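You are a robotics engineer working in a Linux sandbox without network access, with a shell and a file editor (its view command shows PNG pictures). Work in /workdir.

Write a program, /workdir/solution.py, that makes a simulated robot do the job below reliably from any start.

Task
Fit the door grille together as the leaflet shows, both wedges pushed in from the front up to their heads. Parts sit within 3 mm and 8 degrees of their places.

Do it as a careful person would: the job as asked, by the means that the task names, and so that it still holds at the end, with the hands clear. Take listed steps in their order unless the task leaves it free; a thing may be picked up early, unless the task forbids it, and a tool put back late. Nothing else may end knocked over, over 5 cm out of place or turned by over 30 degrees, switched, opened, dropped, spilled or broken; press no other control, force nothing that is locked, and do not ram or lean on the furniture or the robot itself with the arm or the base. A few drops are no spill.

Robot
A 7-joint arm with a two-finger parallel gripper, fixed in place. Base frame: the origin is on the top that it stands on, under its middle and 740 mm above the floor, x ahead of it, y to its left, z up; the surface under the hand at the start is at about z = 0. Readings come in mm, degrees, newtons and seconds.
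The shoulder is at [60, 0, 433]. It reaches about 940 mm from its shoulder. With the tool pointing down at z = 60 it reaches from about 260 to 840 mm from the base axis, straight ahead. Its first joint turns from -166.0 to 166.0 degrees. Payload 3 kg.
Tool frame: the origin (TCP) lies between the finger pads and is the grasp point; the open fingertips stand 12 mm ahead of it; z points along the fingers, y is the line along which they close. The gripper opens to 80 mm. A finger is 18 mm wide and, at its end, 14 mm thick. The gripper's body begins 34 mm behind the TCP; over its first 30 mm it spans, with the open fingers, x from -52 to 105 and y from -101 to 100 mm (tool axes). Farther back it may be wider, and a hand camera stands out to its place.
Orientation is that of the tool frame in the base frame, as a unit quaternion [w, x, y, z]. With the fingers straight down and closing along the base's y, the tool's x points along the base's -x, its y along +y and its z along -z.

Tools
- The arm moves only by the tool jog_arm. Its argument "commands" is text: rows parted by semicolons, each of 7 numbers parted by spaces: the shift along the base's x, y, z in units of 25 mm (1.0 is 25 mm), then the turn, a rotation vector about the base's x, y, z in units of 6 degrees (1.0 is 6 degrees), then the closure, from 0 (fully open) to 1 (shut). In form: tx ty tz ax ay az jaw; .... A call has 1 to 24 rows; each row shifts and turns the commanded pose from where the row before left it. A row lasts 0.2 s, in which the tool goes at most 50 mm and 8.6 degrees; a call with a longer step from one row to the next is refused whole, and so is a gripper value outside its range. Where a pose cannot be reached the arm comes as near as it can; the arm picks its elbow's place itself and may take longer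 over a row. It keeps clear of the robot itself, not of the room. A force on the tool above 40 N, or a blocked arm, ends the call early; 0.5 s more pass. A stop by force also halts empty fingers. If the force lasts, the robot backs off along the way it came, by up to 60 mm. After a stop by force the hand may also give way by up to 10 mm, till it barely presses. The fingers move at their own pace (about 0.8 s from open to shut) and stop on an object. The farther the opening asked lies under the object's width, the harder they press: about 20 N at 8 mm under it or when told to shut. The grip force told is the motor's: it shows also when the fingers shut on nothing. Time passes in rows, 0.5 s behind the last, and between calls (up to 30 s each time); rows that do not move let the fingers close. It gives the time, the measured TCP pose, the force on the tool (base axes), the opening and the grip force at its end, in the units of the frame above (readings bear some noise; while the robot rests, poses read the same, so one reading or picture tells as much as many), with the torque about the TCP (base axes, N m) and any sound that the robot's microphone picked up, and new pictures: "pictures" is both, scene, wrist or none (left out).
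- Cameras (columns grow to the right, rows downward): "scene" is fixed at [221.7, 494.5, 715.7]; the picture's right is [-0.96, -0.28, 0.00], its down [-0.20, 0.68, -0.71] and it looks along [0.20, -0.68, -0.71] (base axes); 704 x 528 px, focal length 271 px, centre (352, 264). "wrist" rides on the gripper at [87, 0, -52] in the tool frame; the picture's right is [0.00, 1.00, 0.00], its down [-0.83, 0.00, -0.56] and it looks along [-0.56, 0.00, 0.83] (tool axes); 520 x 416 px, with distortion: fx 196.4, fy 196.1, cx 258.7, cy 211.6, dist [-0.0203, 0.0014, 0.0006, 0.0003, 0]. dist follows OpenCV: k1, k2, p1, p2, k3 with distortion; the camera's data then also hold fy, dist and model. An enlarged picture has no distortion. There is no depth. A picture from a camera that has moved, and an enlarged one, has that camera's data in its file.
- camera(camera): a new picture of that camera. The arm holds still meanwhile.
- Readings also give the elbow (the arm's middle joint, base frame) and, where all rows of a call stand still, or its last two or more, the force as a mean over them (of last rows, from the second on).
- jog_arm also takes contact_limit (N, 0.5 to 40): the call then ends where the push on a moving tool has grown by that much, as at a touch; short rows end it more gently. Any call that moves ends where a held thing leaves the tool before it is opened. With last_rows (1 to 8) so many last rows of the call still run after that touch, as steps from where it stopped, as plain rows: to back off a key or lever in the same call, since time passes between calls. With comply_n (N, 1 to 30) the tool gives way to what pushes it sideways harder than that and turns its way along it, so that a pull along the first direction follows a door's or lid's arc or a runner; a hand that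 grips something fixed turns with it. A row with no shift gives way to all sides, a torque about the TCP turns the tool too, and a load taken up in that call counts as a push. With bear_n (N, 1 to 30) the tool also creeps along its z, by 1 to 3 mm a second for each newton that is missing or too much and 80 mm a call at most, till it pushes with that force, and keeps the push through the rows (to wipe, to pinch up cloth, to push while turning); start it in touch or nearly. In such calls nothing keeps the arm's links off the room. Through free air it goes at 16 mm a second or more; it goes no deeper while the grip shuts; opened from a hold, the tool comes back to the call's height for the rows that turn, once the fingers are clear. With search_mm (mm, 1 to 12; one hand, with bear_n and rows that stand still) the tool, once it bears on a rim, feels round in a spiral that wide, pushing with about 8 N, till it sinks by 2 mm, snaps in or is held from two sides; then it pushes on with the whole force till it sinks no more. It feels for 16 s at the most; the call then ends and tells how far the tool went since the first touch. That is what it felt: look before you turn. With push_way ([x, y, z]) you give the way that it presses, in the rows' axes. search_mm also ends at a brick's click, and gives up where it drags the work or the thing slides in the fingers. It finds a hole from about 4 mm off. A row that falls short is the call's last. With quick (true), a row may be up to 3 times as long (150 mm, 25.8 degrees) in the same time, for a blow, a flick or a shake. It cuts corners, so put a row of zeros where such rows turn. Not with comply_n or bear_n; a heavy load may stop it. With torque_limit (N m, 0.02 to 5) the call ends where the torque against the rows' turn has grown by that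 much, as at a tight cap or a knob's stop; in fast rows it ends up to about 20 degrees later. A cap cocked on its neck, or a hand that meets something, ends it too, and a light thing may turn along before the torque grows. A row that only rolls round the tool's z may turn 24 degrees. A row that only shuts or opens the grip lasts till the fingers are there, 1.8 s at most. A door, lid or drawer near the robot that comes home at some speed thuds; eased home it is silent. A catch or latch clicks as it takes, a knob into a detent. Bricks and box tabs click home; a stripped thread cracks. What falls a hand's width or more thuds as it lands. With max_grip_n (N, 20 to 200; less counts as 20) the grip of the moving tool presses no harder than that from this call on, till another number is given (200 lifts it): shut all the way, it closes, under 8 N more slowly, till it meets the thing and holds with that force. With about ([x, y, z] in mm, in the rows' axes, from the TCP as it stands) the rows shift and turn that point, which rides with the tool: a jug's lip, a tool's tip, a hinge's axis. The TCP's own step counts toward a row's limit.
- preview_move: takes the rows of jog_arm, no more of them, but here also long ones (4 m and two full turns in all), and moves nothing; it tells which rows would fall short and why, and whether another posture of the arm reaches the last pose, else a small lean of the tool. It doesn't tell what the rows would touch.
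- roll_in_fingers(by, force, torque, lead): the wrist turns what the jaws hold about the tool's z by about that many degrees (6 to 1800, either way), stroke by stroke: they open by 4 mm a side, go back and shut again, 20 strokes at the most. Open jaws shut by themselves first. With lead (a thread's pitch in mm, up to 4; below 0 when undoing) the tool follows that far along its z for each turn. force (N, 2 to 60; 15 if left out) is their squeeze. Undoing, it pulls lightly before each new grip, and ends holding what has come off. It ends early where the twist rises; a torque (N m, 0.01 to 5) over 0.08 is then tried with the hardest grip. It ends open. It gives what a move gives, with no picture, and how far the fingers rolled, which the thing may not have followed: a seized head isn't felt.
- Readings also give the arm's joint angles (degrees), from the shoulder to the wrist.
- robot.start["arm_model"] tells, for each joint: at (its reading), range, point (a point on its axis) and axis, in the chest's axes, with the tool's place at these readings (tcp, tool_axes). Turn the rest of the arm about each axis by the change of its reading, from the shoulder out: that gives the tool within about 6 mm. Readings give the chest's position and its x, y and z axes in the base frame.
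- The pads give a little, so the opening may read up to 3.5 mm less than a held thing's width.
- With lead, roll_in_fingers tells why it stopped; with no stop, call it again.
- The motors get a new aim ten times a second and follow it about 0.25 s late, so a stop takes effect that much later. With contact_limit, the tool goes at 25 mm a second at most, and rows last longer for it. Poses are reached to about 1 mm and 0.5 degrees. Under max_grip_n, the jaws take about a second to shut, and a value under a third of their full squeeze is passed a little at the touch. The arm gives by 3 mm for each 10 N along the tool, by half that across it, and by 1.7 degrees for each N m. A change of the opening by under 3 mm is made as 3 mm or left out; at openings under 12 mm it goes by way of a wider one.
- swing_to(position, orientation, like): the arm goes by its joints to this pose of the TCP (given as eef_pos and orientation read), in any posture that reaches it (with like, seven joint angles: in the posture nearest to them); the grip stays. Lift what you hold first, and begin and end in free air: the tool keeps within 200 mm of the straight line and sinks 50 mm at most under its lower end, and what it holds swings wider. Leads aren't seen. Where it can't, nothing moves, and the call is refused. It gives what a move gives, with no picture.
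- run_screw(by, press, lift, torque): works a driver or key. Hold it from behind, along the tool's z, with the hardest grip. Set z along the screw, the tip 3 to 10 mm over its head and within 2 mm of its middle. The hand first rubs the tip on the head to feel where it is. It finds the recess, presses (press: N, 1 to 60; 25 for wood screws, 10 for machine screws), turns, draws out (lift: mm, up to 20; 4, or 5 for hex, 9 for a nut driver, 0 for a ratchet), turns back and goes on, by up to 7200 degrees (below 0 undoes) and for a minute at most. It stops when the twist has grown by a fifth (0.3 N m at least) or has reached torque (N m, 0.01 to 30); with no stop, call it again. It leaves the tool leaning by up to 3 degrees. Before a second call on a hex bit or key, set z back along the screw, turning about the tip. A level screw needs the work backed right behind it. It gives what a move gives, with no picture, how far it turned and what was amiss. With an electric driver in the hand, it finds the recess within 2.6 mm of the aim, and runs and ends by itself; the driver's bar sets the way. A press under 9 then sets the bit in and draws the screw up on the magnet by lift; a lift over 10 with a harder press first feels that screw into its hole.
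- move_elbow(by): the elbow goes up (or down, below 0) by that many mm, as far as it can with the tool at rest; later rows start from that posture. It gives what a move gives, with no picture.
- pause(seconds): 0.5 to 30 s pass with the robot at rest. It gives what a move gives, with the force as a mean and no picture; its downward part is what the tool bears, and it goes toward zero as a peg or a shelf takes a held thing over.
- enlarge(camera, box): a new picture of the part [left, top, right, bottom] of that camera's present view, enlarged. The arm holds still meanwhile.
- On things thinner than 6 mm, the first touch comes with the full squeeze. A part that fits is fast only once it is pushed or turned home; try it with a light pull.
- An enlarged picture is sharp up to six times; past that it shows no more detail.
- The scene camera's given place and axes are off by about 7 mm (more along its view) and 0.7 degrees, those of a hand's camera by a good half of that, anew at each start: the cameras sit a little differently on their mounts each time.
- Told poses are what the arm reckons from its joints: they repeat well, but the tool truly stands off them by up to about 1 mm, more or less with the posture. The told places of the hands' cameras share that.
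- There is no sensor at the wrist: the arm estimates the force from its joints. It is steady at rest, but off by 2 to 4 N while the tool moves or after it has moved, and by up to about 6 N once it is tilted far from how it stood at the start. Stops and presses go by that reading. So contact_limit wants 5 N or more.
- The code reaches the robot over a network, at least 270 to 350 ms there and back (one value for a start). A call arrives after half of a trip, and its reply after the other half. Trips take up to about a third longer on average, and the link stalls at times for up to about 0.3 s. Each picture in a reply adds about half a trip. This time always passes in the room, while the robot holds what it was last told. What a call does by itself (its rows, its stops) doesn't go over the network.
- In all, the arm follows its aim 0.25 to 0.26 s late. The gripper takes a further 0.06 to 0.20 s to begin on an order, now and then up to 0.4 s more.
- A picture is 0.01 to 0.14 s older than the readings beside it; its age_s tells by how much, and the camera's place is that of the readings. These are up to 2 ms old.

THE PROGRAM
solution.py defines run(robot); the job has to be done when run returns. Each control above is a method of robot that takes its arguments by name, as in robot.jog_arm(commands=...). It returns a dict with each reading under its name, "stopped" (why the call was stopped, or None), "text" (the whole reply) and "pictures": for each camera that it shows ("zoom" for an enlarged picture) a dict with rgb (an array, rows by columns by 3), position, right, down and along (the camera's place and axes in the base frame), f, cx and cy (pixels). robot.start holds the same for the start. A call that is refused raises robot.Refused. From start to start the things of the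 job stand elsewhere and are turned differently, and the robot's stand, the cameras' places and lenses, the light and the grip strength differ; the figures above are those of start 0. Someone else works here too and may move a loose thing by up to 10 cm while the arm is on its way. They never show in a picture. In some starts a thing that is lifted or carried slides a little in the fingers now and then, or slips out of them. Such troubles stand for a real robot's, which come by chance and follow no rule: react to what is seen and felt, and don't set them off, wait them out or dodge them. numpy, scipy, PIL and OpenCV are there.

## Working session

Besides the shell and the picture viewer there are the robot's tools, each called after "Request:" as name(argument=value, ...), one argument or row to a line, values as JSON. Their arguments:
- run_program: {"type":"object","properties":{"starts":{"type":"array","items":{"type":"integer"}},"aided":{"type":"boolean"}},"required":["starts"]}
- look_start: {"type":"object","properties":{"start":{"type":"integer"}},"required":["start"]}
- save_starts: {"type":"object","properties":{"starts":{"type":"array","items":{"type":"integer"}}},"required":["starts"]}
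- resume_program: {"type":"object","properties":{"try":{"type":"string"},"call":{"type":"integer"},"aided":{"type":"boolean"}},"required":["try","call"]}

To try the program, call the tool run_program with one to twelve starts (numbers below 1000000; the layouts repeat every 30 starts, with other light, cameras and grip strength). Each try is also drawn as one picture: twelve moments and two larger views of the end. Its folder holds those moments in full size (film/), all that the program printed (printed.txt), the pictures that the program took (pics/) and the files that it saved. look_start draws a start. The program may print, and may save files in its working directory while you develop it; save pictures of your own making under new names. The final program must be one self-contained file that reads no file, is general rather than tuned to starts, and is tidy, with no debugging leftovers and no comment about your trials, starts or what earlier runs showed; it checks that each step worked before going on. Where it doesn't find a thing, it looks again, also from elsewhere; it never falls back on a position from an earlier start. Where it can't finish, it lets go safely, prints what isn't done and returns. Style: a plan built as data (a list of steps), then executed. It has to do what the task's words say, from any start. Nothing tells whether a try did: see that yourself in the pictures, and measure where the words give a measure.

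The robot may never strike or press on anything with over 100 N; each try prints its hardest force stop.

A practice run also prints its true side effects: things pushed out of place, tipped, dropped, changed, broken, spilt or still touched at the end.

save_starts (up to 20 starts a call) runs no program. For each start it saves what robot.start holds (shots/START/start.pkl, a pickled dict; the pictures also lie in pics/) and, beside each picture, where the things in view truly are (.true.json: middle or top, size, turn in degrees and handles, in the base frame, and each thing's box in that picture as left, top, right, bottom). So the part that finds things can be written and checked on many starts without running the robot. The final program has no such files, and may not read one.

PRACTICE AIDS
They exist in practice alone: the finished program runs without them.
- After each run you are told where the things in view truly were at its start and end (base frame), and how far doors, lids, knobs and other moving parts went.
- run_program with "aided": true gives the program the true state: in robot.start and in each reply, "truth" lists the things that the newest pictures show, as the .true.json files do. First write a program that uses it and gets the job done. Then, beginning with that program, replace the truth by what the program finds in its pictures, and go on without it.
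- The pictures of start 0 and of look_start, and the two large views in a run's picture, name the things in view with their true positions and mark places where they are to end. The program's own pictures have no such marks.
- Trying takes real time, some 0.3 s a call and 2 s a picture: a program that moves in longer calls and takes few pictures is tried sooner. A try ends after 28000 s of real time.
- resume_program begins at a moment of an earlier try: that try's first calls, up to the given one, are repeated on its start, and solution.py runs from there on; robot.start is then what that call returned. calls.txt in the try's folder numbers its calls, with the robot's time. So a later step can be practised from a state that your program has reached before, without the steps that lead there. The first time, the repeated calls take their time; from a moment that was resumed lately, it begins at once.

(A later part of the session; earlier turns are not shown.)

```bash
cd /workdir && cat src/g_kinds.py src/i_choose.py
```

```text
# ---------------------------------------------------------------------------
# The kinds of parts, how to hold them, and the plan
# ---------------------------------------------------------------------------

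@dataclass(eq=False)
class Grip:
    """The tool's pose in a part's frame, before and after the closing fingers have turned the part their way.

    A grip with a landing of its own is a makeshift: it serves only to set the part down elsewhere."""
    pose: np.ndarray
    settled: np.ndarray
    width: float
    cost: float
    spare: float = 14.0         # room between the open fingers and the part, both sides together
    gape: float = 0.0           # more of it, to come over a part that lies askew
    landing: Rest = None

    @property
    def parting(self):
        return self.width + self.spare

    @property
    def opening(self):
        return self.parting + self.gape


def grips(pad, yaws, tilts, width, cost=0.0, axes=np.eye(4), skew=np.eye(4), backs=(0,), **how):
    """Grips with the pads' middle at a point or some way back from it.

    In the axes given they close level at these yaws, tilted about the closing line."""
    ways = [(axes @ turn(Z, yaw) @ turn(Y, tilt) @ DOWN @ shift(z=-3.5 - back), cost + abs(tilt) / 20 + back / 3)
            for yaw, tilt, back in product(yaws, tilts, backs)]
    return [Grip(shift(*pad) @ skew @ way, shift(*pad) @ way, width, total, **how) for way, total in ways]


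@dataclass(eq=False)
class Kind:
    """rests: the usual ways to be found; fallen: the ways to lie after a fall."""
    name: str
    shape: Shape
    rests: list
    fallen: list = ()
    grips: list = ()
    turns: tuple = (0,)         # turns about its own z that suit its seat
    entries: tuple = ()         # shifts off its seat at which it is checked on its way in
    push: float = 10.0          # newtons to press it home with
    rise: float = 8.0           # how far it has to be lifted to come clear of what it rests on
    approach: float = 55.0      # how far the hand comes and goes along its fingers
    drop: float = 0.0           # how far it slides down to its seat by itself
    shoulders: float = 0.0      # how far over its seat it has to pass the shoulders of the posts
    spin: float = 0.05          # how far it may turn in its seat, where that shows
    laid: Rest = None           # how it is set down on the table
    leaning: list = ()          # ways for a long part to rest with one end on something
    may_lean: bool = False      # whether it can be taken with the closing line tilted
    lookalikes: list = ()       # poses, in its own frame, in which it looks much the same

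    @property
    def long(self):
        return bool(self.leaning)

    def backed(self, tool):
        return tool @ shift(z=-self.approach)


ROUND = range(0, 360, 15)


def picket_kind(name, shape, turns, lying, **how):
    holds = (grips((0, 0, 156.5), ROUND, [0, *both_ways(10, 20, 30)], 10, spare=16)
             + grips((0, 0, 114), ROUND, both_ways(45, 60, 75, 90), 10, 2, backs=(3, 5.5, 8)))
    standing = Rest(shape, 0, lean=0.6)
    leaning = [*(Rest(shape, 360, turn(Y, lying + a), lean=3) for a in both_ways(7, 16, 25)),
               *(Rest(shape, 360, turn(Y, a), lean=5) for a in (10, 20, 32, 48))]
    fallen = [Rest(shape, 360, turn(Y, lying), lean=0.6), standing]
    return Kind(name, shape, [Rest(shape, 0, height=8, lean=0.6)], fallen, holds, turns, [Z * 105, Z * 28], rise=38,
                laid=standing, leaning=leaning, may_lean=True, **how)


def gape(length, width, degrees):
    """How much wider a rectangle gets when it is turned from lying along the pads."""
    return length * abs(math.sin(math.radians(degrees))) + width * (math.cos(math.radians(degrees)) - 1)


def rail_kind(name, shape, width, hover, **how):
    """A rail that leans turns on edge in the fingers; it is then stood on the table and pushed over."""
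    flat = Rest(shape, 180)
    holds = (grips((0, 0, 7.5), (0, 180), [0], width, spare=12) + grips((0, 0, 9.8), (0, 180), [0], width, 1, spare=12)
             + grips((0, 0, 13), (0, 180), both_ways(10), width, 2, spare=12))
    for side in (1, -1):
        landing = flat.tipped(X, -89 * side)
        for skew, x, (y, spare) in product(range(0, 79, 6), (0, 45, -45), ((0, 12), (2.5, 9), (-2.5, 9))):
            holds += grips((x, 0, RAIL / 2), (0, 180), [0], RAIL, 3 + abs(x) / 15 + abs(y), turn(X, 90 * side),
                           turn(X, -skew * side) @ shift(z=y), (1,), spare=spare, gape=gape(width, RAIL, skew),
                           landing=landing)
    rests = [Rest(shape, 180, height=12), Rest(shape, 360, turn(X, 40), lean=5)]
    return Kind(name, shape, rests, [flat, Rest(shape, 180, turn(X, 90))], holds, (0, 180),
                [Z * (hover + 16), Z * hover], rise=15, laid=flat,
                leaning=[Rest(shape, 360, turn(Y, a), lean=3) for a in (4, 10)], **how)


def wedge_kind():
    upright, holds = Rest(WEDGE, 360), []
    for yaw, cost in ((90, 2), (270, 0)):
        holds += (grips((0, -17.5, 10.5), [yaw], [0], 12, cost)
                  + grips((0, -19.5, 14), [yaw], both_ways(15, 30, 45), 12, cost))
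        for skew in range(-30, 31, 6):
            how = {"skew": turn(Z, skew), "landing": upright}
            holds += grips((0, -15, 14.5), [yaw], [0, *both_ways(30, 40, 45, 50)], 12, 2 + abs(skew) / 10,
                           spare=12, gape=gape(20, 12, skew), **how)
            for y in (8, 15):
                holds += grips((0, y, 13.6), [yaw], both_ways(36, 42, 48), 14, 6 + abs(skew) / 10, **how)
        for skew in range(-15, 16, 5):
            holds += grips((0, 0, 13.6), [yaw + 90], [0, *both_ways(30, 40, 48)], 50, 4 + abs(skew) / 4,
                           skew=turn(Z, skew), spare=12, landing=upright)
    sides = {side: Rest(WEDGE, 360, turn(Y, -90 * side)) for side in (1, -1)}
    for side, yaw in product((1, -1), (0, 180)):
        camera_low = (side > 0) == (yaw == 0)
        holds += grips((7.2 * side, 0, 4.5), [yaw], [66 if camera_low else -40], 50, 3, spare=10,
                       landing=upright.tipped(Y, -14 * side, 8))
    holds += grips((0, -15, 7.5), (90, 270), [180], 12, 3, spare=12, landing=sides[1].tipped(Y, -89))
    holds += grips((0, -13.5, 8), (0, 180), [0], 12, 3, turn(X, 90) @ turn(Y, 180) @ turn(Z, 90), spare=12,
                   landing=sides[1].tipped(X, 89))
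    fallen = [*sides.values(), Rest(WEDGE, 360, turn(Y, 180)), Rest(WEDGE, 360, turn(X, 90))]
    return Kind("brass wedge", WEDGE, [upright], fallen, holds, (0,),
                [np.array([0, -42, 22]), np.array([0, -36, 1.5])], push=14, approach=30, laid=upright,
                may_lean=True)


def ring_kind():
    """A ring that lies flat is taken by its wall, with one finger inside. One that stands on its rim is laid flat."""
    rolls = [shift(z=25.8) @ turn(Y, roll) @ shift(z=-25.8) for roll in both_ways(*np.arange(26.5, 180, 26.5))]
    holds = (grips((0, 0, 43.5), (0, 180), [0, *both_ways(6)], 8.2, spare=16)
             + grips((0, 0, 46), (0, 180), both_ways(11, 16), 8.2, 1, spare=16))
    for side, bearing in product((1, -1), (0, *both_ways(15, 30))):
        wall = shift(z=25.8) @ turn(Y, bearing) @ shift(0, -5.6 * side, 14.9) @ turn(X, 90 * side)
        holds += grips(np.zeros(3), (0, 180), [0], 7.5, 3 + abs(bearing) / 15, wall, spare=8)
    for roll in rolls[2:]:
        holds += grips(apply(roll, (0, 0, 44)), (0, 180), [0, *both_ways(15)], 8.2, 3, turn(twist(roll)[3:]), spare=16,
                       landing=Rest(RING, 360, turn(X, 90) @ inv(roll)).tipped(X, -89))
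    fallen = [Rest(RING, 360, turn(X, 90), lean=0.6), Rest(RING, 360, turn(Y, 53), lean=2)]
    return Kind("copper ring", RING, [Rest(RING, 180, height=7, lean=0.6)], fallen, holds, (0, 180), [Z * 84, Z * 13],
                rise=24, lookalikes=rolls)


def finial_kind(name, shape, lying):
    upright = Rest(shape, 0)
    holds = (grips((0, 0, 10.5), ROUND, [0], 19) + grips((0, 0, 13.8), ROUND, both_ways(12, 22, 32, 45), 19)
             + grips((0, 0, 11), ROUND, both_ways(45, 60, 75, 90), 19, 1, backs=(1, 3.5, 6))
             + grips((0, 0, 34), ROUND, [0, *both_ways(*range(14, 68, 7))], 21.6, 4, landing=upright))
    return Kind(name, shape, [upright], [Rest(shape, 360, turn(Y, lying), lean=0.6)], holds, ROUND, [Z * 40, Z * 21],
                laid=upright, may_lean=True)


TWISTED_PICKET = picket_kind("twisted picket", TWISTED, (0, 90, 180, 270), 90, spin=20,
                             lookalikes=[turn(Z, yaw) for yaw in (45, *both_ways(11, 22, 33))])
BEADED_PICKET = picket_kind("beaded picket", BEADED, ROUND, 93.6)
SLOTTED_RAIL = rail_kind("slotted rail", SLOTTED, 24, POST_TOP - LEDGE + 5, drop=35, shoulders=SHOULDER - LEDGE)
CAP_RAIL = rail_kind("cap rail", CAP, 28, POST_TOP - SHOULDER + 5, push=15)
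BALL_FINIAL = finial_kind("ball finial", BALL, 87.6)
BUD_FINIAL = finial_kind("bud finial", BUD, 90)
COPPER_RING = ring_kind()
BRASS_WEDGE = wedge_kind()
PICKETS = (TWISTED_PICKET, BEADED_PICKET)
KINDS = {kind.name: kind
         for kind in (*PICKETS, SLOTTED_RAIL, CAP_RAIL, COPPER_RING, BRASS_WEDGE, BALL_FINIAL, BUD_FINIAL)}

GRILLE_FRAME = Kind("frame", FRAME, [Rest(FRAME, 180)])
LEAFLET_STAND = Kind("leaflet", LEAFLET, [Rest(LEAFLET, 360)])
HOLDERS = [Kind("picket rack", RACK, [Rest(RACK, 180)]), Kind("ring tray", TRAY, [Rest(TRAY, 180)]),
           Kind("rail rest", REST, [Rest(REST, 180)])]


@dataclass(eq=False)
class Step:
    """One part goes to a seat, given in the frame of the thing that takes it.

    review lists the kinds of parts to look over once more afterwards."""
    what: str
    kind: Kind
    onto: Kind
    seat: tuple
    review: tuple = ()

    def seat_among(self, things):
        return next(thing for thing in things if thing.name == self.onto.name).pose @ shift(*self.seat)


TOP = SHOULDER + RAIL
PLAN = [
    Step("left twisted picket", TWISTED_PICKET, GRILLE_FRAME, (-PITCH, 0, BAR - 22)),
    Step("right twisted picket", TWISTED_PICKET, GRILLE_FRAME, (PITCH, 0, BAR - 22)),
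    Step("beaded picket", BEADED_PICKET, GRILLE_FRAME, (0, 0, BAR - 22)),
    Step("slotted rail", SLOTTED_RAIL, GRILLE_FRAME, (0, 0, LEDGE)),
    Step("first ring", COPPER_RING, SLOTTED_RAIL, (-1.5 * PITCH, 0, 1)),
    Step("second ring", COPPER_RING, SLOTTED_RAIL, (-0.5 * PITCH, 0, 1)),
    Step("third ring", COPPER_RING, SLOTTED_RAIL, (0.5 * PITCH, 0, 1)),
    Step("fourth ring", COPPER_RING, SLOTTED_RAIL, (1.5 * PITCH, 0, 1), review=(SLOTTED_RAIL, COPPER_RING)),
    Step("cap rail", CAP_RAIL, GRILLE_FRAME, (0, 0, SHOULDER)),
    Step("left wedge", BRASS_WEDGE, GRILLE_FRAME, (-POST, 1.35, TOP)),
    Step("right wedge", BRASS_WEDGE, GRILLE_FRAME, (POST, 1.35, TOP)),
    Step("left ball finial", BALL_FINIAL, GRILLE_FRAME, (-PITCH, 0, TOP)),
    Step("right ball finial", BALL_FINIAL, GRILLE_FRAME, (PITCH, 0, TOP)),
    Step("bud finial", BUD_FINIAL, GRILLE_FRAME, (0, 0, TOP), review=(CAP_RAIL, BRASS_WEDGE, BALL_FINIAL, BUD_FINIAL)),
]


# ---------------------------------------------------------------------------
# Choosing a part, a grip and a place to set something down
# ---------------------------------------------------------------------------

STROKES = np.array([15, 30, 50, 75, 100, 125, 150, 180, 220])   # lengths by which a part may be dragged
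DICE = np.random.default_rng(0)
STUCK = 30                                  # what it costs to leave a part where it can't go straight to its seat


@dataclass(eq=False)
class Move:
    """A part, the grip to take it with, and the pose to bring it to. If that isn't its seat, laid is how it will lie.

    With a grip of no width, the part is not lifted but dragged along under the shut finger tips."""
    cost: float
    part: Thing
    grip: Grip
    goal: np.ndarray = None
    laid: Thing = None


def cheapest(moves):
    return min(filter(None, moves), key=lambda move: move.cost, default=None)


def half_in(part, seat):
    """Whether a loose part is on its way into a seat."""
    out, off = KINDS[part.name].entries[-1], apply(inv(seat), part.middle) - part.shape.middle
    return np.linalg.norm(off - min(off @ unit(out), np.linalg.norm(out) - 25).clip(0) * unit(out)) < 30


def crowds(other, part):
    """Whether a thing lies so near a part that it may be in the hand's way."""
    return np.linalg.norm((other.cloud - part.middle)[:, :2], axis=1).min() < 160


def nearest_rest(part):
    """The way to rest on the table that is most like a part's pose, and the place that leads to that pose."""
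    kind = KINDS[part.name]
    rest = max(filter(None, (kind.laid, *kind.fallen)), key=lambda rest: rest.pose[2, :3] @ part.pose[2, :3])
    return rest, part.pose @ inv(rest.pose)


def touches(part):
    """Ways to put the shut finger tips on top of a part, at its middle or towards an end."""
    level = shift(*part.middle) @ turn(Z, yaw_of(nearest_rest(part)[1]))
    points = apply(inv(level) @ part.pose, part.shape.skin[:, 0])
    end = points[:, 0].max() - 7
    for along in (0, *both_ways(end / 2, end)) if KINDS[part.name].long else (0,):
        top = points[np.linalg.norm(points[:, :2] - (along, 0), axis=1) < 11, 2].max(initial=0)
        for yaw, tilt in product(ROUND, (0, *both_ways(12, 22, 35, 45, 52))):
            tool = level @ shift(along, 0, top) @ turn(Z, yaw) @ turn(Y, tilt) @ DOWN @ shift(9 * np.sign(tilt), 0, -12)
            yield Grip(inv(part.pose) @ tool, inv(part.pose) @ tool, 0, 2 + abs(tilt) / 20, 0)


def odd_grips(part):
    """Makeshift grips that close level across a part however it lies, to carry it as it is."""
    rest, off = nearest_rest(part)
    landing = rest.tipped(twist(turn(Z, -yaw_of(off)) @ off)[3:], 1)
    points = apply(part.pose, np.r_[part.shape.skin[:, 0], part.shape.corners])
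    length = np.ptp(points[:, :2], axis=0).max()
    yaws, offsets = ((0, 180), (length / 6, length / 3.4)) if KINDS[part.name].long else (ROUND, (length / 5,))
    for yaw, tilt, along, up in product(yaws, (0, -22, 22, 36, 48), (0, *both_ways(*offsets)), (0, 3, 7)):
        tool = shift(*part.middle + up * Z) @ turn(Z, yaw_of(off) + yaw) @ shift(along) @ turn(Y, tilt) @ DOWN
        x, y, z = apply(shift(z=3.5) @ inv(tool), points).T
        passed, padded = (np.abs(x) < 11) & (z < 15), (np.abs(x) < 8) & (z > -6) & (z < 10)
        if padded.sum() < 10 or np.ptp(y[passed]) > 60 or z.min() < -30:
            continue
        width, ends = np.ptp(y[padded]), np.array([y[padded].min(), y[padded].max()])
        left, right = (np.c_[x, z][padded & (np.abs(y - end) < 0.7)].mean(0) for end in ends)
        askew, beyond = np.linalg.norm(left - right) / width, 2 * np.abs(y[passed] - ends.mean()).max() - width
        if askew < 0.5 and beyond < 12:
            pose = inv(part.pose) @ tool @ shift(0, ends.mean(), -3.5)
            yield Grip(pose, pose, width, 5 + 10 * askew + beyond / 2 + up / 3 + abs(tilt) / 20 + abs(along) / 15, 10,
                       beyond, landing)


def leaned(part, grips):
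    """Random variants of the makeshift grips that close level, with the closing line tilted and turned a little.

    The part is taken to follow the fingers half way."""
    for grip in grips * 6 if KINDS[part.name].may_lean else ():
        up, pad = (part.pose @ grip.pose)[2, :3], shift(z=3.5)
        if grip.landing and abs(up[1]) < 0.1:
            lean, yaw, tilt = DICE.uniform(-1, 1, 3) * (26, 8, 10)
            half, tilted = turn(lean * np.cross(Y, up) + yaw * up, 0.5), turn(Y, tilt) @ inv(pad)
            yield replace(grip, pose=grip.pose @ pad @ half @ half @ tilted, settled=grip.settled @ pad @ half @ tilted,
                          cost=grip.cost + 1 + abs(lean) / 4, gape=grip.gape + abs(lean) / 6)


class Chooser:
    """Rates ways of taking and leaving a part among some things. Barred tool poses are left out."""

    def __init__(self, bench, things, part, grips, barred):
        self.arm, self.things = bench.arm, [thing for thing in things if thing is not part]
        self.room = bench.room(self.things)
        self.part, self.kind, self.barred, self.known = part, KINDS[part.name], barred, {}
        self.grips = sorted(grips, key=lambda grip: grip.cost)

    def toll(self, way, opening, watched):
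        """The toll on a way of the hand, listed from its end.

        It grips at the second pose and looks from the third at a pose watched."""
        key = (np.round(way, 2) + 0.0).tobytes(), opening
            barred = any((apart(way[1], other) < (8, 12)).all() for other in self.barred)
            self.known[key] = math.inf if barred else self.room.toll(way[::-1], opening)
            if self.known[key] < math.inf:
                self.arm.lens.told = way[2] @ self.arm.camera
                skin = self.kind.shape.skin[::1 + len(self.kind.shape.skin) // 60, 0]
                self.known[key] += 8 * self.arm.lens.hidden(apply(watched, skin), self.things).mean()

    def at_rest(self, pose, grip, leaving=False):
        """The toll on taking the part from a pose on the bench, or on leaving it there."""
        tool, opening = (pose @ grip.settled, grip.parting) if leaving else (pose @ grip.pose, grip.opening)
        if tool[2, 2] > 0.3:
            return math.inf
        lever = np.linalg.norm((apply(pose, self.kind.shape.middle) - tool[:3, 3])[:2])
        return (self.toll([shift(z=self.kind.rise) @ tool, tool, self.kind.backed(tool)], opening, pose)
                + max(lever - 45, 0))

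    def at_seat(self, seat, grip):
        poses = [seat @ shift(*offset) for offset in (Z * self.kind.drop, *self.kind.entries[::-1])]
        way = [pose @ grip.pose for pose in poses]
        return self.toll([self.kind.backed(way[0]), *way], grip.opening, poses[1])

    def takes(self, pose):
        """The moves that take the part up from a pose, plain grips first."""
        return (Move(cost, self.part, grip) for grip in self.grips
                if (cost := grip.cost + self.at_rest(pose, grip)) < math.inf)

    def can_take(self):
        return any(self.takes(self.part.pose))

    def to_seat(self, pose, seat):
        """The best move from a pose to a seat; None if there is none."""
        best = Move(math.inf, self.part, None)
        goals = sorted((apart(pose, seat @ turn(Z, yaw))[1] / 120, yaw) for yaw in self.kind.turns)
        for grip in self.grips:
            if grip.cost < best.cost and not grip.landing:
                taken = grip.cost + self.at_rest(pose, grip)
                for cost, yaw in goals:
                    goal = seat @ turn(Z, yaw)
                    if taken + cost < best.cost and (total := taken + cost + self.at_seat(goal, grip)) < best.cost:
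                        best = Move(total, self.part, grip, goal)
        return best if best.grip else None

    def to_spot(self, spots, onward):
        """A good move to a spot. For a rest, spots lists (cost, place); onward tells the cost of going on from one."""
        takes, moves = sorted(self.takes(self.part.pose), key=lambda take: take.cost), []
        plain = [take for take in takes if self.kind.laid and not take.grip.landing]
        for take in (*plain[:3], *[take for take in takes if take.grip.landing][:3]):
            rest = take.grip.landing or self.kind.laid
            options = (replace(take, cost=take.cost + cost + toll + onward(place @ rest.pose),
                               goal=place @ rest.release, laid=rest.thing(self.kind.name, place))
                       for cost, place in spots(rest)
                       if (toll := self.at_rest(place @ rest.release, take.grip, True)) < math.inf)
            moves += islice((move for move in options if move.cost < math.inf), 8)
        return cheapest(moves)

    def to_slide(self, slides, onward):
        """A good way to drag the part by one of some slides, each a cost, a shift and how the part will lie then.

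        The finger tips have to lead, for a part would swing round in front of them."""
        pose, takes = self.part.pose, sorted(self.takes(self.part.pose), key=lambda take: take.cost)

        def pulls(cost, way, laid):
            for take in takes:
                tool = pose @ take.grip.pose
                lead = (apply(tool, 12 * Z) - self.part.middle) * (1, 1, 0)
                if np.linalg.norm(lead - max(lead @ unit(way), 0) * unit(way)) < 10 + 0.2 * np.linalg.norm(lead):
                    sunk = shift(z=min(laid.middle[2] - self.part.middle[2], 0)) @ tool
                    toll = self.toll([shift(*way) @ sunk, shift(*0.3 * way) @ sunk, tool], 0, pose)
                    if toll < math.inf:
                        yield Move(cost + take.cost / 2 + toll, self.part, take.grip, shift(*way) @ pose, laid)

        moves = filter(None, (cheapest(islice(pulls(*slide), 4)) for slide in slides))
        return cheapest(replace(move, cost=move.cost + onward(move.laid)) for move in islice(moves, 8))


@dataclass
class Planner:
    """Finds the next move for the first of the steps still to do, with odd grips if need be."""
    bench: Bench
    steps: list
    barred: list
    odd: bool

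    def chooser(self, part, things, as_it_lies=True):
        grips = list(KINDS[part.name].grips)
        if self.odd and as_it_lies:
            grips += odd_grips(part)
            grips += list(leaned(part, grips))
        return Chooser(self.bench, things, part, grips, self.barred)

    def last_step(self, part):
        return [step for step in self.steps if step.kind.name == part.name][-1]

    def foresee(self, step):
        """The things that stay where they are, as they will stand when it is a step's turn."""
        things = self.bench.without(*self.bench.loose)
        for earlier in self.steps[:self.steps.index(step)]:
            things.append(Thing(earlier.kind.name, earlier.kind.shape, earlier.seat_among(things)))
        return things

    def aside(self, part, spared=()):
        """A move that sets a part down, well away from those spared, where it can be taken in its turn; or None."""
        step = self.last_step(part)
        things = self.foresee(step)
        later, seat = self.chooser(part, [*things, *self.bench.loose], False), step.seat_among(things)

        def onward(pose):
            if any(crowds(replace(part, pose=pose), other) for other in spared):
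                return math.inf
            if move := later.to_seat(pose, seat):
                return move.cost
            turning_over = cheapest(take for take in later.takes(pose) if pose[2, 2] < 0.9 and step.kind.laid)
            return STUCK + turning_over.cost if turning_over else math.inf

        return self.chooser(part, self.bench.things).to_spot(cache(lambda rest: self.bench.spots(part, rest)), onward)

    def drag(self, part):
        """A move that drags a part to where it can be taken; None if nothing helps.

        Failing that, its neighbours are set aside, and then it is at least dragged away from tall things."""
        bench, (rest, off), others = self.bench, nearest_rest(part), self.bench.without(part)
        cloud, yaw, slides = bench.room(others).cloud, yaw_of(off), []
        tall = cKDTree(cloud[cloud[:, 2] > 45, :2])
        for bearing in (yaw, yaw + 180, *yaw_of(bench.base) + np.arange(0, 360, 30)):
            way = apply(turn(Z, bearing), X)
            for length in STROKES[STROKES <= bench.free_run(part, way, STROKES[-1])]:
                laid = rest.thing(part.name, shift(*(part.middle + length * way)[:2]) @ turn(Z, yaw))
                cramped = (120 - tall.query(laid.cloud[::5, :2])[0]).clip(0).mean()
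                if bench.on_table(laid.middle + 50 * way):
                    slides.append((cramped / 2 + length / 50 + awkwardness(laid.middle), length * way, laid))
        slides.sort(key=lambda slide: slide[0])

        @cache
        def onward(laid):
            return next((take.cost for take in self.chooser(laid, others).takes(laid.pose)), STUCK)

        move = Chooser(bench, others, part, touches(part), self.barred).to_slide(slides, onward)
        if move and onward(move.laid) < STUCK:
            return move
        return self.clear_away(self.neighbours(part), part) or move

    def neighbours(self, part):
        """The loose parts round a part that could be set aside, nearest first."""
        near = [other for other in self.bench.loose
                if other is not part and KINDS[other.name].laid and crowds(other, part)]
        return sorted(near, key=lambda other: np.linalg.norm(other.middle - part.middle))

    def clear_away(self, others, part):
        return next(filter(None, (self.aside(other, [part]) for other in others)), None)

    def make_room(self, part):
        """A move that sets aside a neighbour which keeps the hand off a part; None if there is none."""
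        if self.chooser(part, self.bench.things).can_take():
            return None
        near = self.neighbours(part)
        for group in (*([other] for other in near), near):
            if self.chooser(part, self.bench.without(*group)).can_take() and (move := self.clear_away(group, part)):
                return move
        return None

    def next_move(self):
        """A move that makes way, or else one to the step's seat; None if there is neither."""
        step, things = self.steps[0], self.bench.things
        for part in self.bench.loose:
            later = self.last_step(part)
            if later.kind is not step.kind and not self.chooser(part, self.foresee(later)).can_take():
                if move := self.aside(part) or self.make_room(part) or replace(self, odd=True).aside(part):
                    return move
        seat = step.seat_among(things)
        parts = [part for part in self.bench.loose if part.name == step.kind.name]
        parts = [part for part in parts if half_in(part, seat)] or parts
        return (cheapest(self.chooser(part, things, False).to_seat(part.pose, seat) for part in parts)
                or cheapest(map(self.aside, parts)) or cheapest(map(self.make_room, parts))
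                or cheapest(self.drag(part) for part in parts if self.odd and not half_in(part, seat)))
```

```bash
cd /workdir && cat src/h_bench.py
```

```text
# ---------------------------------------------------------------------------
# The bench: what stands where, and how to get about between it all
# ---------------------------------------------------------------------------

PLAIN, CLEAR, SURE, LIKELY = 0.5, 0.4, 0.28, 0.18   # verdicts on a find
REACH = 880
CLIMBS = 30                                 # how many steps the search for a way into free air may try


def details(thing):
    """Groups of points that are worth a picture each: the whole of a short part, the ends of a long one."""
    size = np.ptp(thing.shape.bounds, axis=0)
    cube = np.array(list(product((-1, 1), repeat=3)))
    if size.max() < 100:
        return [apply(thing.pose, thing.shape.middle + cube * (size / 2 + 14))]
    end = (size == size.max()) * (size / 2 - 12)
    return [apply(thing.pose, thing.shape.middle + sign * end + cube * 30) for sign in (1, -1)]


def awkwardness(places):
    """What it costs to work at places that lie close to the robot or far from it."""
    return ((np.linalg.norm(places, axis=-1) - 540) / 160) ** 4


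class Bench:
    def __init__(self, arm):
        self.arm = arm
        self.things = [Thing("stand", STAND, np.eye(4))]
        self.loose = []                     # those of the things that are parts still to be fitted
        self.examined = Counter()           # how many closer looks in a row have found a loose part where it is
        self.verdicts = {}                  # and how well the last of them bore it out
        self.bearings = cycle((90, 60, 120, 20, 160))   # from which those looks are taken
        self.phantoms = []                  # sightings that a closer look did not bear out
        self.unfound = 0                    # how many parts the last search has missed
        self.aside = 0                      # degrees by which the next one looks from other sides
        self.hunches = []                   # parts as they would stand after slipping back, or into their seats
        self.held = None                    # the part in the fingers, in the tool frame
        self.base = np.eye(4)               # the table under the frame, with -y to the front
        self.body = Thing("body", BODY, np.eye(4))
        self.planes = [(0, 0, 1, -280)]     # until the bench is known, the hand stays high
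        self.cells = np.mgrid[-REACH:REACH + 1:10, -REACH:REACH + 1:10, 0:1].T[0].astype(float)
        self.votes = np.zeros(self.cells.shape[:2])     # pictures that show bare table in a cell, less those that don't
        self.bare = self.votes > 0

    def named(self, name):
        return [thing for thing in self.things if thing.name == name]

    def without(self, *left_out):
        return [thing for thing in self.things if thing not in left_out]

    def add_loose(self, part):
        self.things.append(part)
        self.loose.append(part)

    def forget(self, thing):
        self.things, self.loose = self.without(thing), [part for part in self.loose if part is not thing]

    def room(self, things=None):
        clouds = [thing.cloud for thing in (self.things if things is None else things)]
        return Room(self.arm.chain, np.concatenate(clouds), self.planes)

    def wary_room(self):
        return self.room([*self.things, self.body])

    # -- getting about --

    def steps_from(self, pose):
        """Poses a short step away: first the usual ways up, then ways round an obstacle."""
        out = unit((pose[:3, 3] - self.arm.chain.points[0]) * (1, 1, 0))
        side, here = np.cross(Z, out), shift(*pose[:3, 3])
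        yield from (shift(*45 * unit(way)) @ pose for way in (Z, -pose[:3, 2], Z + out, Z - out))
        yield from (shift(*30 * way) @ pose for way in both_ways(out, side))
        for axis in both_ways(out, side, Z):
            yield shift(z=25) @ here @ turn(axis, 10) @ inv(here) @ pose

    def climbs(self, room, wary, pose, joints=None):
        """Ways from a pose out into free air, each with the posture at its end."""
        arm = self.arm
        least = np.minimum(Room.LEAST, room.gaps(pose, arm.span, self.held) - 0.5)
        most = 10 + room.toll([pose], arm.span, self.held, least, joints)
        ways, seen = [(0.0, [pose], arm.chain.solve(pose) if joints is None else joints)], set()
        for _ in range(CLIMBS):
            if not ways:
                return
            _, way, joints = ways.pop()
            if joints is not None and wary.swing_is_free(joints, joints, arm.span, self.held):
                yield way, joints
            for step in self.steps_from(way[-1]):
                key = tuple(np.round(twist(inv(pose) @ step) / (20, 20, 20, 8, 8, 8)))
                toll = math.inf if key in seen else room.toll([way[-1], step][joints is None:], arm.span, self.held,
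                                                              least, joints)
                if toll < most and (after := arm.chain.solve(step, joints)) is not None:
                    seen.add(key)
                    tight = (30 - np.r_[wary.gaps(step, arm.span, self.held), wary.links_gap(after)]).clip(0).sum()
                    ways.append((toll / 4 + tight / 25 + abs(450 - step[2, 3]) / 40 + len(way) / 3
                                 + max(after[3] - 145, 0) / 15, [*way, step], after))
            ways.sort(key=lambda entry: -entry[0])

    def detour(self, first, last):
        """A posture half way between two others, with the tool high over the front of the frame; None if none."""
        pose = self.arm.chain.forward((first + last) / 2)[0]
        pose[:3, 3] = apply(self.base, (0, -60, 450))
        return self.arm.chain.solve(pose, (first + last) / 2)

    def route(self, goal):
        """A way up, the postures to swing through and a way down to a goal; None if there is none."""
        arm, room = self.arm, self.room()
        if room.toll([goal], arm.span, self.held) == math.inf:
            return None
        if ((apart(arm.aim, goal) < (120, 20)).all()
                and room.toll([arm.aim, goal], arm.span, self.held, np.full(3, 8), arm.joints) < 3):
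            return [goal], [], []
        wary, ups, downs = self.wary_room(), [], []
        for up, down in zip_longest(self.climbs(room, wary, arm.aim, arm.joints), self.climbs(room, wary, goal)):
            ups, downs = ups + [up] * bool(up), downs + [down] * bool(down)
            ends = [pair for pair in product(ups, downs) if pair[0] is up or pair[1] is down]
            routes = [(rise[1:], [first, last], sink[-2::-1]) for (rise, first), (sink, last) in ends]
            routes.sort(key=lambda route: len(route[0]) + len(route[2]))
            routes += [(rise, [first, via, last], sink) for rise, (first, last), sink in routes[-1:]
                       if len(ups + downs) > 5 and (via := self.detour(first, last)) is not None]
            for route in routes:
                if all(wary.swing_is_free(*pair, arm.span, self.held) for pair in pairwise(route[1])):
                    return route
        return None

    def glide(self, poses):
        """Goes straight from pose to pose, feeling its way where room is scarce; tells whether it got there."""
        arm, room = self.arm, self.room()
        gaps = [room.gaps(pose, arm.span, self.held).min()
                for a, b in pairwise([arm.aim, *poses]) for pose in between(a, b, 12)]
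        return arm.line(*poses, **({"pace": 5, "contact_limit": 12} if min(gaps, default=40) < 6 else {}))

    def way_out(self):
        """The poses that lead from where the hand is into free air; None if it is hemmed in."""
        ways = self.climbs(self.room(), self.wary_room(), self.arm.aim, self.arm.joints)
        return next((way[1:] for way, _ in ways), None)

    def back_out(self):
        """Feels a little way back along the fingers and upward."""
        self.arm.line(shift(z=15) @ self.arm.aim @ shift(z=-20), pace=4, contact_limit=10)

    def travel(self, goal):
        """Goes to a pose; tells whether there was a way. The route is made anew if the arm's posture drifts off it."""
        arm = self.arm
        for _ in range(8):
            route = self.route(goal)
            if route is None:
                if self.way_out() is not None:
                    break
                self.back_out()
                continue
            up, postures, down = route
            went = self.glide(up)
            if went and postures:
                if not self.wary_room().swing_is_free(arm.joints, postures[1], arm.span, self.held, 4):
                    continue
                went = all(arm.swing(joints) for joints in postures[1:]) and self.glide(down)
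            if not went:
                raise Blocked()
            return True
        return False

    def get_clear(self):
        for _ in range(4):
            if (way := self.way_out()) is not None:
                self.glide(way)
                return
            self.back_out()

    # -- looking --

    def look_at(self, points, bearing=90.0, slant=25.0, distance=420.0, screens=None):
        """A picture of some points, as nearly as can be along a bearing (90: from the front) and a slant.

        It is taken past some things that may screen them, by default the tall ones."""
        screens = screens or self.named("stand") + self.named("leaflet")
        arm, middle = self.arm, (points.min(0) + points.max(0)) / 2
        sight = apply(turn(Z, yaw_of(self.base) + bearing) @ turn(Y, -slant), -Z)
        poses = [arm.facing(middle, distance + more, yaw_of(self.base) + yaw, tilt)
                 for yaw in range(0, 360, 45) for tilt in (-6, 9, 22, 34, 48, 62) for more in (0, 90)]
        room, costs = self.wary_room(), []
        for pose in poses:
            arm.lens.told = pose @ arm.camera
            blocked = arm.lens.hidden(points[::1 + len(points) // 40] + Z, screens)
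            costs.append(angle(arm.lens.told[:3, 2], sight) + 0.3 * angle(pose[:3, 2], -Z) + 60 * blocked.mean()
                         + np.linalg.norm(arm.lens.told[:3, 3] - middle) / 12)
        for k in np.argsort(costs)[:60]:
            if room.toll([poses[k]], arm.span, self.held) < 1 and self.travel(poses[k]):
                break
        return arm.view(points)

    def close_up(self, part, bearing, slant):
        view = self.look_at(part.corners, bearing, slant, 270, self.without(part))
        view.scenery = list(self.things)
        return view

    def pictures(self, thing):
        """Pictures of a thing from where the hand is."""
        views = [self.arm.view(points) for points in details(thing)]
        for view in views:
            view.scenery = [*self.things, thing]
        return views

    def note_bare_table(self, view):
        """Keeps track of where the table top is bare: all in one piece, round the frame and before the robot."""
        at = view.index(self.cells)
        self.votes += view.unexplained(self.things)[at] * np.sign(view.paints[TABLE][at] - 0.4)
        frame = self.base[:3, 3]
        off_frame = np.linalg.norm(self.cells - frame, axis=2)
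        bare = ((self.votes > 0) & (np.linalg.norm(self.cells, axis=2) < REACH) & (self.cells @ unit(frame) > 60)
                & (off_frame < 560))
        for plane in self.planes[1:]:
            bare &= self.cells @ plane[:3] + plane[3] > 0
        pieces = ndimage.label(ndimage.binary_opening(bare, iterations=1))[0]
        near = pieces[off_frame < 250]
        self.bare = np.isin(pieces, near[near > 0])

    def on_table(self, points):
        """Which points lie over the table top, as far as its extent is known."""
        sides = ConvexHull(self.cells[self.bare, :2]).equations if self.bare.any() else np.zeros((1, 3))
        return (points[..., :2] @ sides[:, :2].T + sides[:, 2]).max(-1) < 10

    def places(self, centre, radius, step):
        """Points of the table top around a centre."""
        places = grid(centre * (1, 1, 0), radius, step)
        return places[self.on_table(places)]

    def shelves(self, places):
        """The points above these places that lie on level tops of things."""
        for thing in self.things:
            for piece in thing.shape.pieces:
                corners = apply(thing.pose, piece.corners)
                top = corners[corners[:, 2] > corners[:, 2].max() - 0.8]
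                if len(top) == 4 and np.ptp(top, axis=0).max() > 60:
                    sides = ConvexHull(top[:, :2]).equations
                    yield places[(places[:, :2] @ sides[:, :2].T + sides[:, 2]).max(1) < 0] + Z * top[0, 2]

    def spots(self, part, rest):
        """Places on free table for a resting part, well apart from each other and each with a cost, best first."""
        covered = cKDTree(np.r_[self.cells[~self.bare, :2], self.room(self.without(part)).cloud[:, :2]])
        places = self.places(self.base[:3, 3], 500, 20)
        places = places[awkwardness(places) < 2.5]
        far = np.linalg.norm(places - part.middle, axis=1) / 400 + awkwardness(places)
        footprint, spots = apply(rest.pose, part.shape.cloud[::5]), []
        for yaw in range(0, 360, 15):
            turned = turn(Z, yaw_of(self.base) + yaw)
            clear = covered.query((places[:, None] + apply(turned, footprint))[..., :2])[0].min(1, initial=60)
            costs = np.where(clear > 10, (60 - clear) / 15 + far, np.inf)
            while costs.min() < np.inf:
                place = places[costs.argmin()]
                spots.append((costs.min(), shift(*place) @ turned))
                costs[np.linalg.norm(places - place, axis=1) < 65] = np.inf
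        return sorted(spots, key=lambda spot: spot[0])

    def free_run(self, part, way, most):
        """How far a part can slide one way before it meets something."""
        skin = part.shape.skin[::1 + len(part.shape.skin) // 200]
        lengths = np.arange(6, most + 9, 6)
        points = apply(part.pose, skin[:, 0] - 2 * skin[:, 1]) + lengths[:, None, None] * way
        blocked = np.zeros(len(lengths), bool)
        for thing in self.without(part):
            local = apply(inv(thing.pose), points)
            near = ((local > thing.shape.bounds[0]) & (local < thing.shape.bounds[1])).all(2)
            blocked[np.nonzero(near)[0][thing.shape.contains(local[near])]] = True
        return lengths[blocked].min(initial=most + 6) - 6

    def sightings(self, kind, views, centre, radius, count, fallen):
        """Things of a kind that these pictures may show, with their scores. Fallen ones may rest on other things."""
        rough = []

        def consider(thing, weight, reach):
            showing = [view for view in views if support(view, thing, self.things)[2] > 0.3]
            if showing and not any(overlaps(thing, other) for other in self.things + self.phantoms):
                weight *= exposure(thing, showing, self.things) if fallen else 1
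                rough.append((weight * settle(thing, showing, self.things, reach), weight, thing, showing))

        for hunch in self.hunches:
            if hunch.name == kind.name and np.linalg.norm((hunch.middle - centre)[:2]) < radius:
                consider(replace(hunch), 1, 4)
        for rest in (*kind.rests, *((*kind.fallen, *kind.leaning) if fallen else ())):
            if fallen and sum(entry[0] > PLAIN for entry in rough) >= count and rest in kind.leaning:
                break
            places = self.places(centre, radius, rest.step)
            if fallen and not rest.height and rest not in kind.leaning:
                places = np.concatenate([places, *self.shelves(places)])
            for k, (paint, place) in enumerate(proposals(views, self.things, rest, places, yaw_of(self.base))):
                if k >= (2 * count + 3 if sum(entry[0] > SURE for entry in rough) >= count else 16 if fallen else 24):
                    break
                consider(rest.thing(kind.name, place), min(paint, 1) ** 0.5, 1.6 * rest.step)
        rough.sort(key=lambda entry: -entry[0])
        for score, weight, thing, showing in rough[:count + 2]:
            if score > 0.05:
                score = settle(thing, showing, self.things, 1.5, hops_on_table(thing))
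                if fallen and showing[1:]:
                    score = loosen(thing, showing, self.things, score)
                    score = tell_apart(thing, showing, self.things, score, kind.lookalikes)
                if thing.corners[:, 2].min() > -5:
                    yield weight * score, thing

    def find(self, wanted, views, centre, radius, least, fallen=False):
        """Adds to the things the best sightings of the kinds listed, one for each entry; returns them."""
        sightings = [(score, kind, thing) for kind in dict.fromkeys(wanted)
                     for score, thing in self.sightings(kind, views, centre, radius, wanted.count(kind), fallen)]
        wanted, found = list(wanted), []
        for score, kind, thing in sorted(sightings, key=lambda sighting: -sighting[0]):
            share = 0.2 if thing.pose[2, 2] > 0.95 else 0.07        # upright parts reach into their holders
            if score > least and kind in wanted and not any(
                    overlaps(thing, other, share) or overlaps(other, thing) for other in self.things):
                wanted.remove(kind)
                self.things.append(thing)
                found.append(thing)
                self.loose += [thing] * (kind.name in KINDS)
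        return found

    def missing(self, wanted):
        """Those of the kinds listed for which no loose part is known."""
        return list((Counter(wanted) - Counter(KINDS[part.name] for part in self.loose)).elements())

    def find_parts(self, wanted, views, centre, radius, fallen):
        """Finds missing parts, the long ones before those that could be taken for a piece of them.

        Returns those that need a closer look."""
        doubtful = []
        for long, least in product((True, False), (SURE, (SURE + LIKELY) / 2, LIKELY)[::1 + fallen]):
            kinds = [kind for kind in self.missing(wanted) if kind.long == long]
            found = self.find(kinds, views, centre, radius, least, fallen)
            doubtful += found if fallen or least < SURE else []
        return doubtful

    def confirm(self, part):
        """Fits a loose part to new pictures; tells whether it is there. If in doubt, it is examined.

        Closer looks are trusted where these pictures don't show the part, or where two of them agree."""
        trial, looks = replace(part), self.examined[part]
        score = settle(trial, self.pictures(part), self.without(part), 4, hops_on_table(part))
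        if score > (LIKELY if looks else CLEAR):
            part.pose = trial.pose
        elif looks < (2 if score else 1):
            self.examine(part)
            return False
        return True

    def examine(self, part):
        """Measures a loose part anew from two sides, however it lies, or forgets it if it isn't there."""
        bearing = next(self.bearings)
        views = [self.close_up(part, bearing + aside, 35) for aside in (-45, 45)]
        self.forget(part)
        self.hunches.append(part)
        finds = self.find([KINDS[part.name]], views, part.middle, 35, LIKELY, True)
        self.hunches.pop()
        for found in finds:
            self.examined[found] = 1 + self.examined[part] * (np.linalg.norm(found.middle - part.middle) < 3)
            others = self.without(found)
            self.verdicts[found] = (verdict(found, views, others) or 0.0) * exposure(found, views, others)
        if not finds:
            self.phantoms.append(part)

    def search(self, wanted, patches, bearings, views, fallen):
        """Adds pictures of some patches of the table to the views, and finds missing parts on those patches."""
        for bearing, patch in product(bearings, patches):
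            views.append(self.look_at(patch, bearing, 28))
            self.note_bare_table(copy(views[-1]))
            views[-1].scenery = list(self.things) if fallen else None
        corners = np.concatenate(patches)
        centre, radius = corners.mean(0), np.linalg.norm(corners - corners.mean(0), axis=1).max()
        doubtful = self.find_parts(wanted, views, centre, radius, fallen)
        if not fallen:
            self.find(HOLDERS, views, centre, radius, 0.08)
        for part in doubtful:
            self.examine(part)

    def restock(self, wanted, near):
        """Looks from ever new sides for missing parts: around a point first, then all over the table.

        A find that is not plain is kept in mind, and counts only when more looks have shown nothing better.
        Parts that were looked for in vain are looked for again when they are the first of those wanted."""
        self.unfound = min(self.unfound, len(self.missing(wanted)))
        if len(self.missing(wanted)) == self.unfound and not self.missing(wanted[:1]):
            return
        around = [apply(shift(*near[:2]) @ turn(Z, yaw_of(self.base)), rect(330, 330, 0))]
        views, known, maybes, self.phantoms = [], list(self.loose), [], []
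        for patches, bearings, least in ((around, (50, 130), 0.45), (around, (230, 310), 0.45),
                                         (self.patches(), (45,), CLEAR), (self.patches(), (135,), SURE),
                                         (around, (0, 180), SURE), (self.patches(), (270,), 0)):
            if not self.missing(wanted):
                break
            self.search(wanted, patches, np.add(bearings, self.aside), views, True)
            for part in [part for part in self.loose if part not in known]:
                self.forget(part)
                self.phantoms.append(part)
                maybes.append(part)
            for part in sorted(maybes, key=self.verdicts.get, reverse=True):
                if self.verdicts[part] > least and KINDS[part.name] in self.missing(wanted):
                    maybes.remove(part)
                    known.append(part)
                    self.add_loose(part)
        self.phantoms, self.unfound = [], len(self.missing(wanted))
        self.aside += 25 * bool(self.unfound)

    # -- getting to know the bench --

    def find_frame(self, aside):
        arm = self.arm
        shoulder = arm.chain.points[0] * (1, 1, 0)
        above = shift(*shoulder) @ turn(Z, yaw_of(np.c_[arm.pose[:3, 3] - shoulder])) @ shift(380, 0, 520)
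        for yaw, tilt in ((0, 15), (50, 5), (-50, 5), (0, -15)):
            self.travel(above @ turn(Z, yaw + aside) @ turn(Y, tilt) @ DOWN)
            picture = arm.view()
            for colour in commonest_colours(picture, grid(arm.pose[:3, 3] * (0.7, 0.7, 0), 350, 12)):
                arm.mount.table_colour = colour
                for frame in self.find([GRILLE_FRAME], [copy(picture)], np.zeros(3), REACH - 150, 0.22):
                    beside = [np.linspace((-170, y, 0), (170, y, 0), 40) for y in both_ways(46, 56)]
                    arm.mount.table_colour = commonest_colours(picture, apply(frame.pose, np.concatenate(beside)))[0]
                    return frame, picture
        raise Setback("the frame of the grille is not to be seen")

    def calibrate(self, frame, views, pad_views):
        """Measures the frame and the wrist camera's mount together, from pictures of several sides.

        The finger tips then tell where the camera sits, and the frame how it is turned."""
        mount, rough, trials = self.arm.mount, frame.pose, []
        for x, y in product((0, 9, -9), repeat=2):
            frame.pose, mount.pose = shift(*rough[:2, 3]) @ turn(Z, yaw_of(rough)) @ shift(x, y), np.eye(4)
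            frame.slack, mount.slack = (10, 10, 0, 0, 0, 3), (0.5, 0.5, 0.5, 0.05, 0.05, 0.05)
            fit([frame], views, mounts=[mount], reaches=np.repeat((14, 12, 10, 8, 6, 4), 2), spacing=8)
            frame.slack, mount.slack = (10, 10, 0, 0, 0, 3), (4, 4, 4, 0.5, 0.5, 0.5)
            fit([frame], views, mounts=[mount], reaches=(4, 3, 2, 2, 1.5, 1, 1, 0.7, 0.7))
            trials.append((min(support(view, frame, [])[0] for view in views), frame.pose, mount.pose))
        score, frame.pose, mount.pose = max(trials, key=lambda trial: trial[0])
        if score < 0.3:
            raise Setback("the frame could not be measured")
        mount.pivot, mount.slack = inv(self.arm.camera @ mount.pose), (1, 1, 1, 0, 0, 0)
        fit([Thing("pads", PADS, np.eye(4))], pad_views, mounts=[mount], reaches=(2.5, 2, 1.5, 1, 0.7, 0.5, 0.5))
        mount.slack = (0, 0, 0, 0.3, 0.3, 0.3)
        fit([frame], views, mounts=[mount], reaches=(3, 2, 1.5, 1.5, 1, 1, 1))
        self.base = frame.pose

    def find_front(self, frame):
        """Finds the leaflet, which stands behind the grille, and turns the frame's axes to suit."""
        views = []
        for bearing in (0, 180, 90, 270):
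            views.append(self.look_at(grid(self.base[:3, 3], 480, 60), bearing, 10, 520))
            for leaflet in self.find([LEAFLET_STAND], views, self.base[:3, 3], 450, 0.22):
                if (leaflet.middle - frame.middle) @ self.base[:3, 1] < 0:
                    frame.pose, self.base = frame.pose @ turn(Z, 180), self.base @ turn(Z, 180)
                views.append(self.look_at(grid(leaflet.middle, 380, 60), 90, 30, 480))
                self.forget(leaflet)
                if not self.find([LEAFLET_STAND], views, leaflet.middle, 250, 0.22):
                    self.things.append(leaflet)
                back = self.base[:3, 1]
                self.planes = [(0, 0, 1, 0), np.r_[-back, (self.things[-1].corners @ back).max() + 20]]
                return views
        raise Setback("the leaflet is not to be seen")

    def patches(self):
        """Squares that cover the table within reach, in rows along the grille."""
        local = apply(inv(self.base), self.cells[self.bare])
        square = np.floor(local[:, :2] / 280 + (0.5, 0.9)).astype(int)
        keys, counts = np.unique(square, axis=0, return_counts=True)
        keys = sorted(keys[counts > 90], key=lambda key: (key[1], key[0] * (-1) ** abs(key[1])))
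        return [apply(self.base @ shift(*(key - (0, 0.4)) * 280), rect(330, 330, 0)) for key in keys]

    def sort_out(self, wanted):
        """Finds the pickets anew in pictures from the side, for from above their kinds look alike."""
        pickets = [part for part in self.loose if KINDS[part.name] in PICKETS]
        if not pickets:
            return
        around = np.concatenate([part.corners + way for part in pickets for way in both_ways(70 * self.base[:3, 0])])
        views = [self.look_at(around, bearing, 55, 300) for bearing in (55, 90, 125)]
        for part in pickets:
            self.forget(part)
            self.hunches += [replace(part, name=kind.name, shape=kind.shape) for kind in PICKETS]
        doubtful = self.find_parts(wanted, views, around.mean(0), np.ptp(around[:, :2], axis=0).max() / 2 + 40, False)
        self.hunches = []
        for part in doubtful:
            self.examine(part)

    def explore(self, wanted, aside):
        """Finds everything on the bench. All looks at the frame are taken some degrees aside."""
        frame, overview = self.find_frame(aside)
        self.base = frame.pose
        views, pad_views = [], []
        for bearing, slant in ((0, 30), (90, 20), (180, 25), (270, 25)):
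            views.append(self.look_at(frame.corners, bearing + aside, slant, 340))
            pad_views += self.arm.pad_views()
        self.calibrate(frame, views, pad_views)
        for view in (overview, *self.find_front(frame)):
            self.note_bare_table(view)
        self.search(wanted, self.patches(), (90,), views, False)
        self.sort_out(wanted)
```

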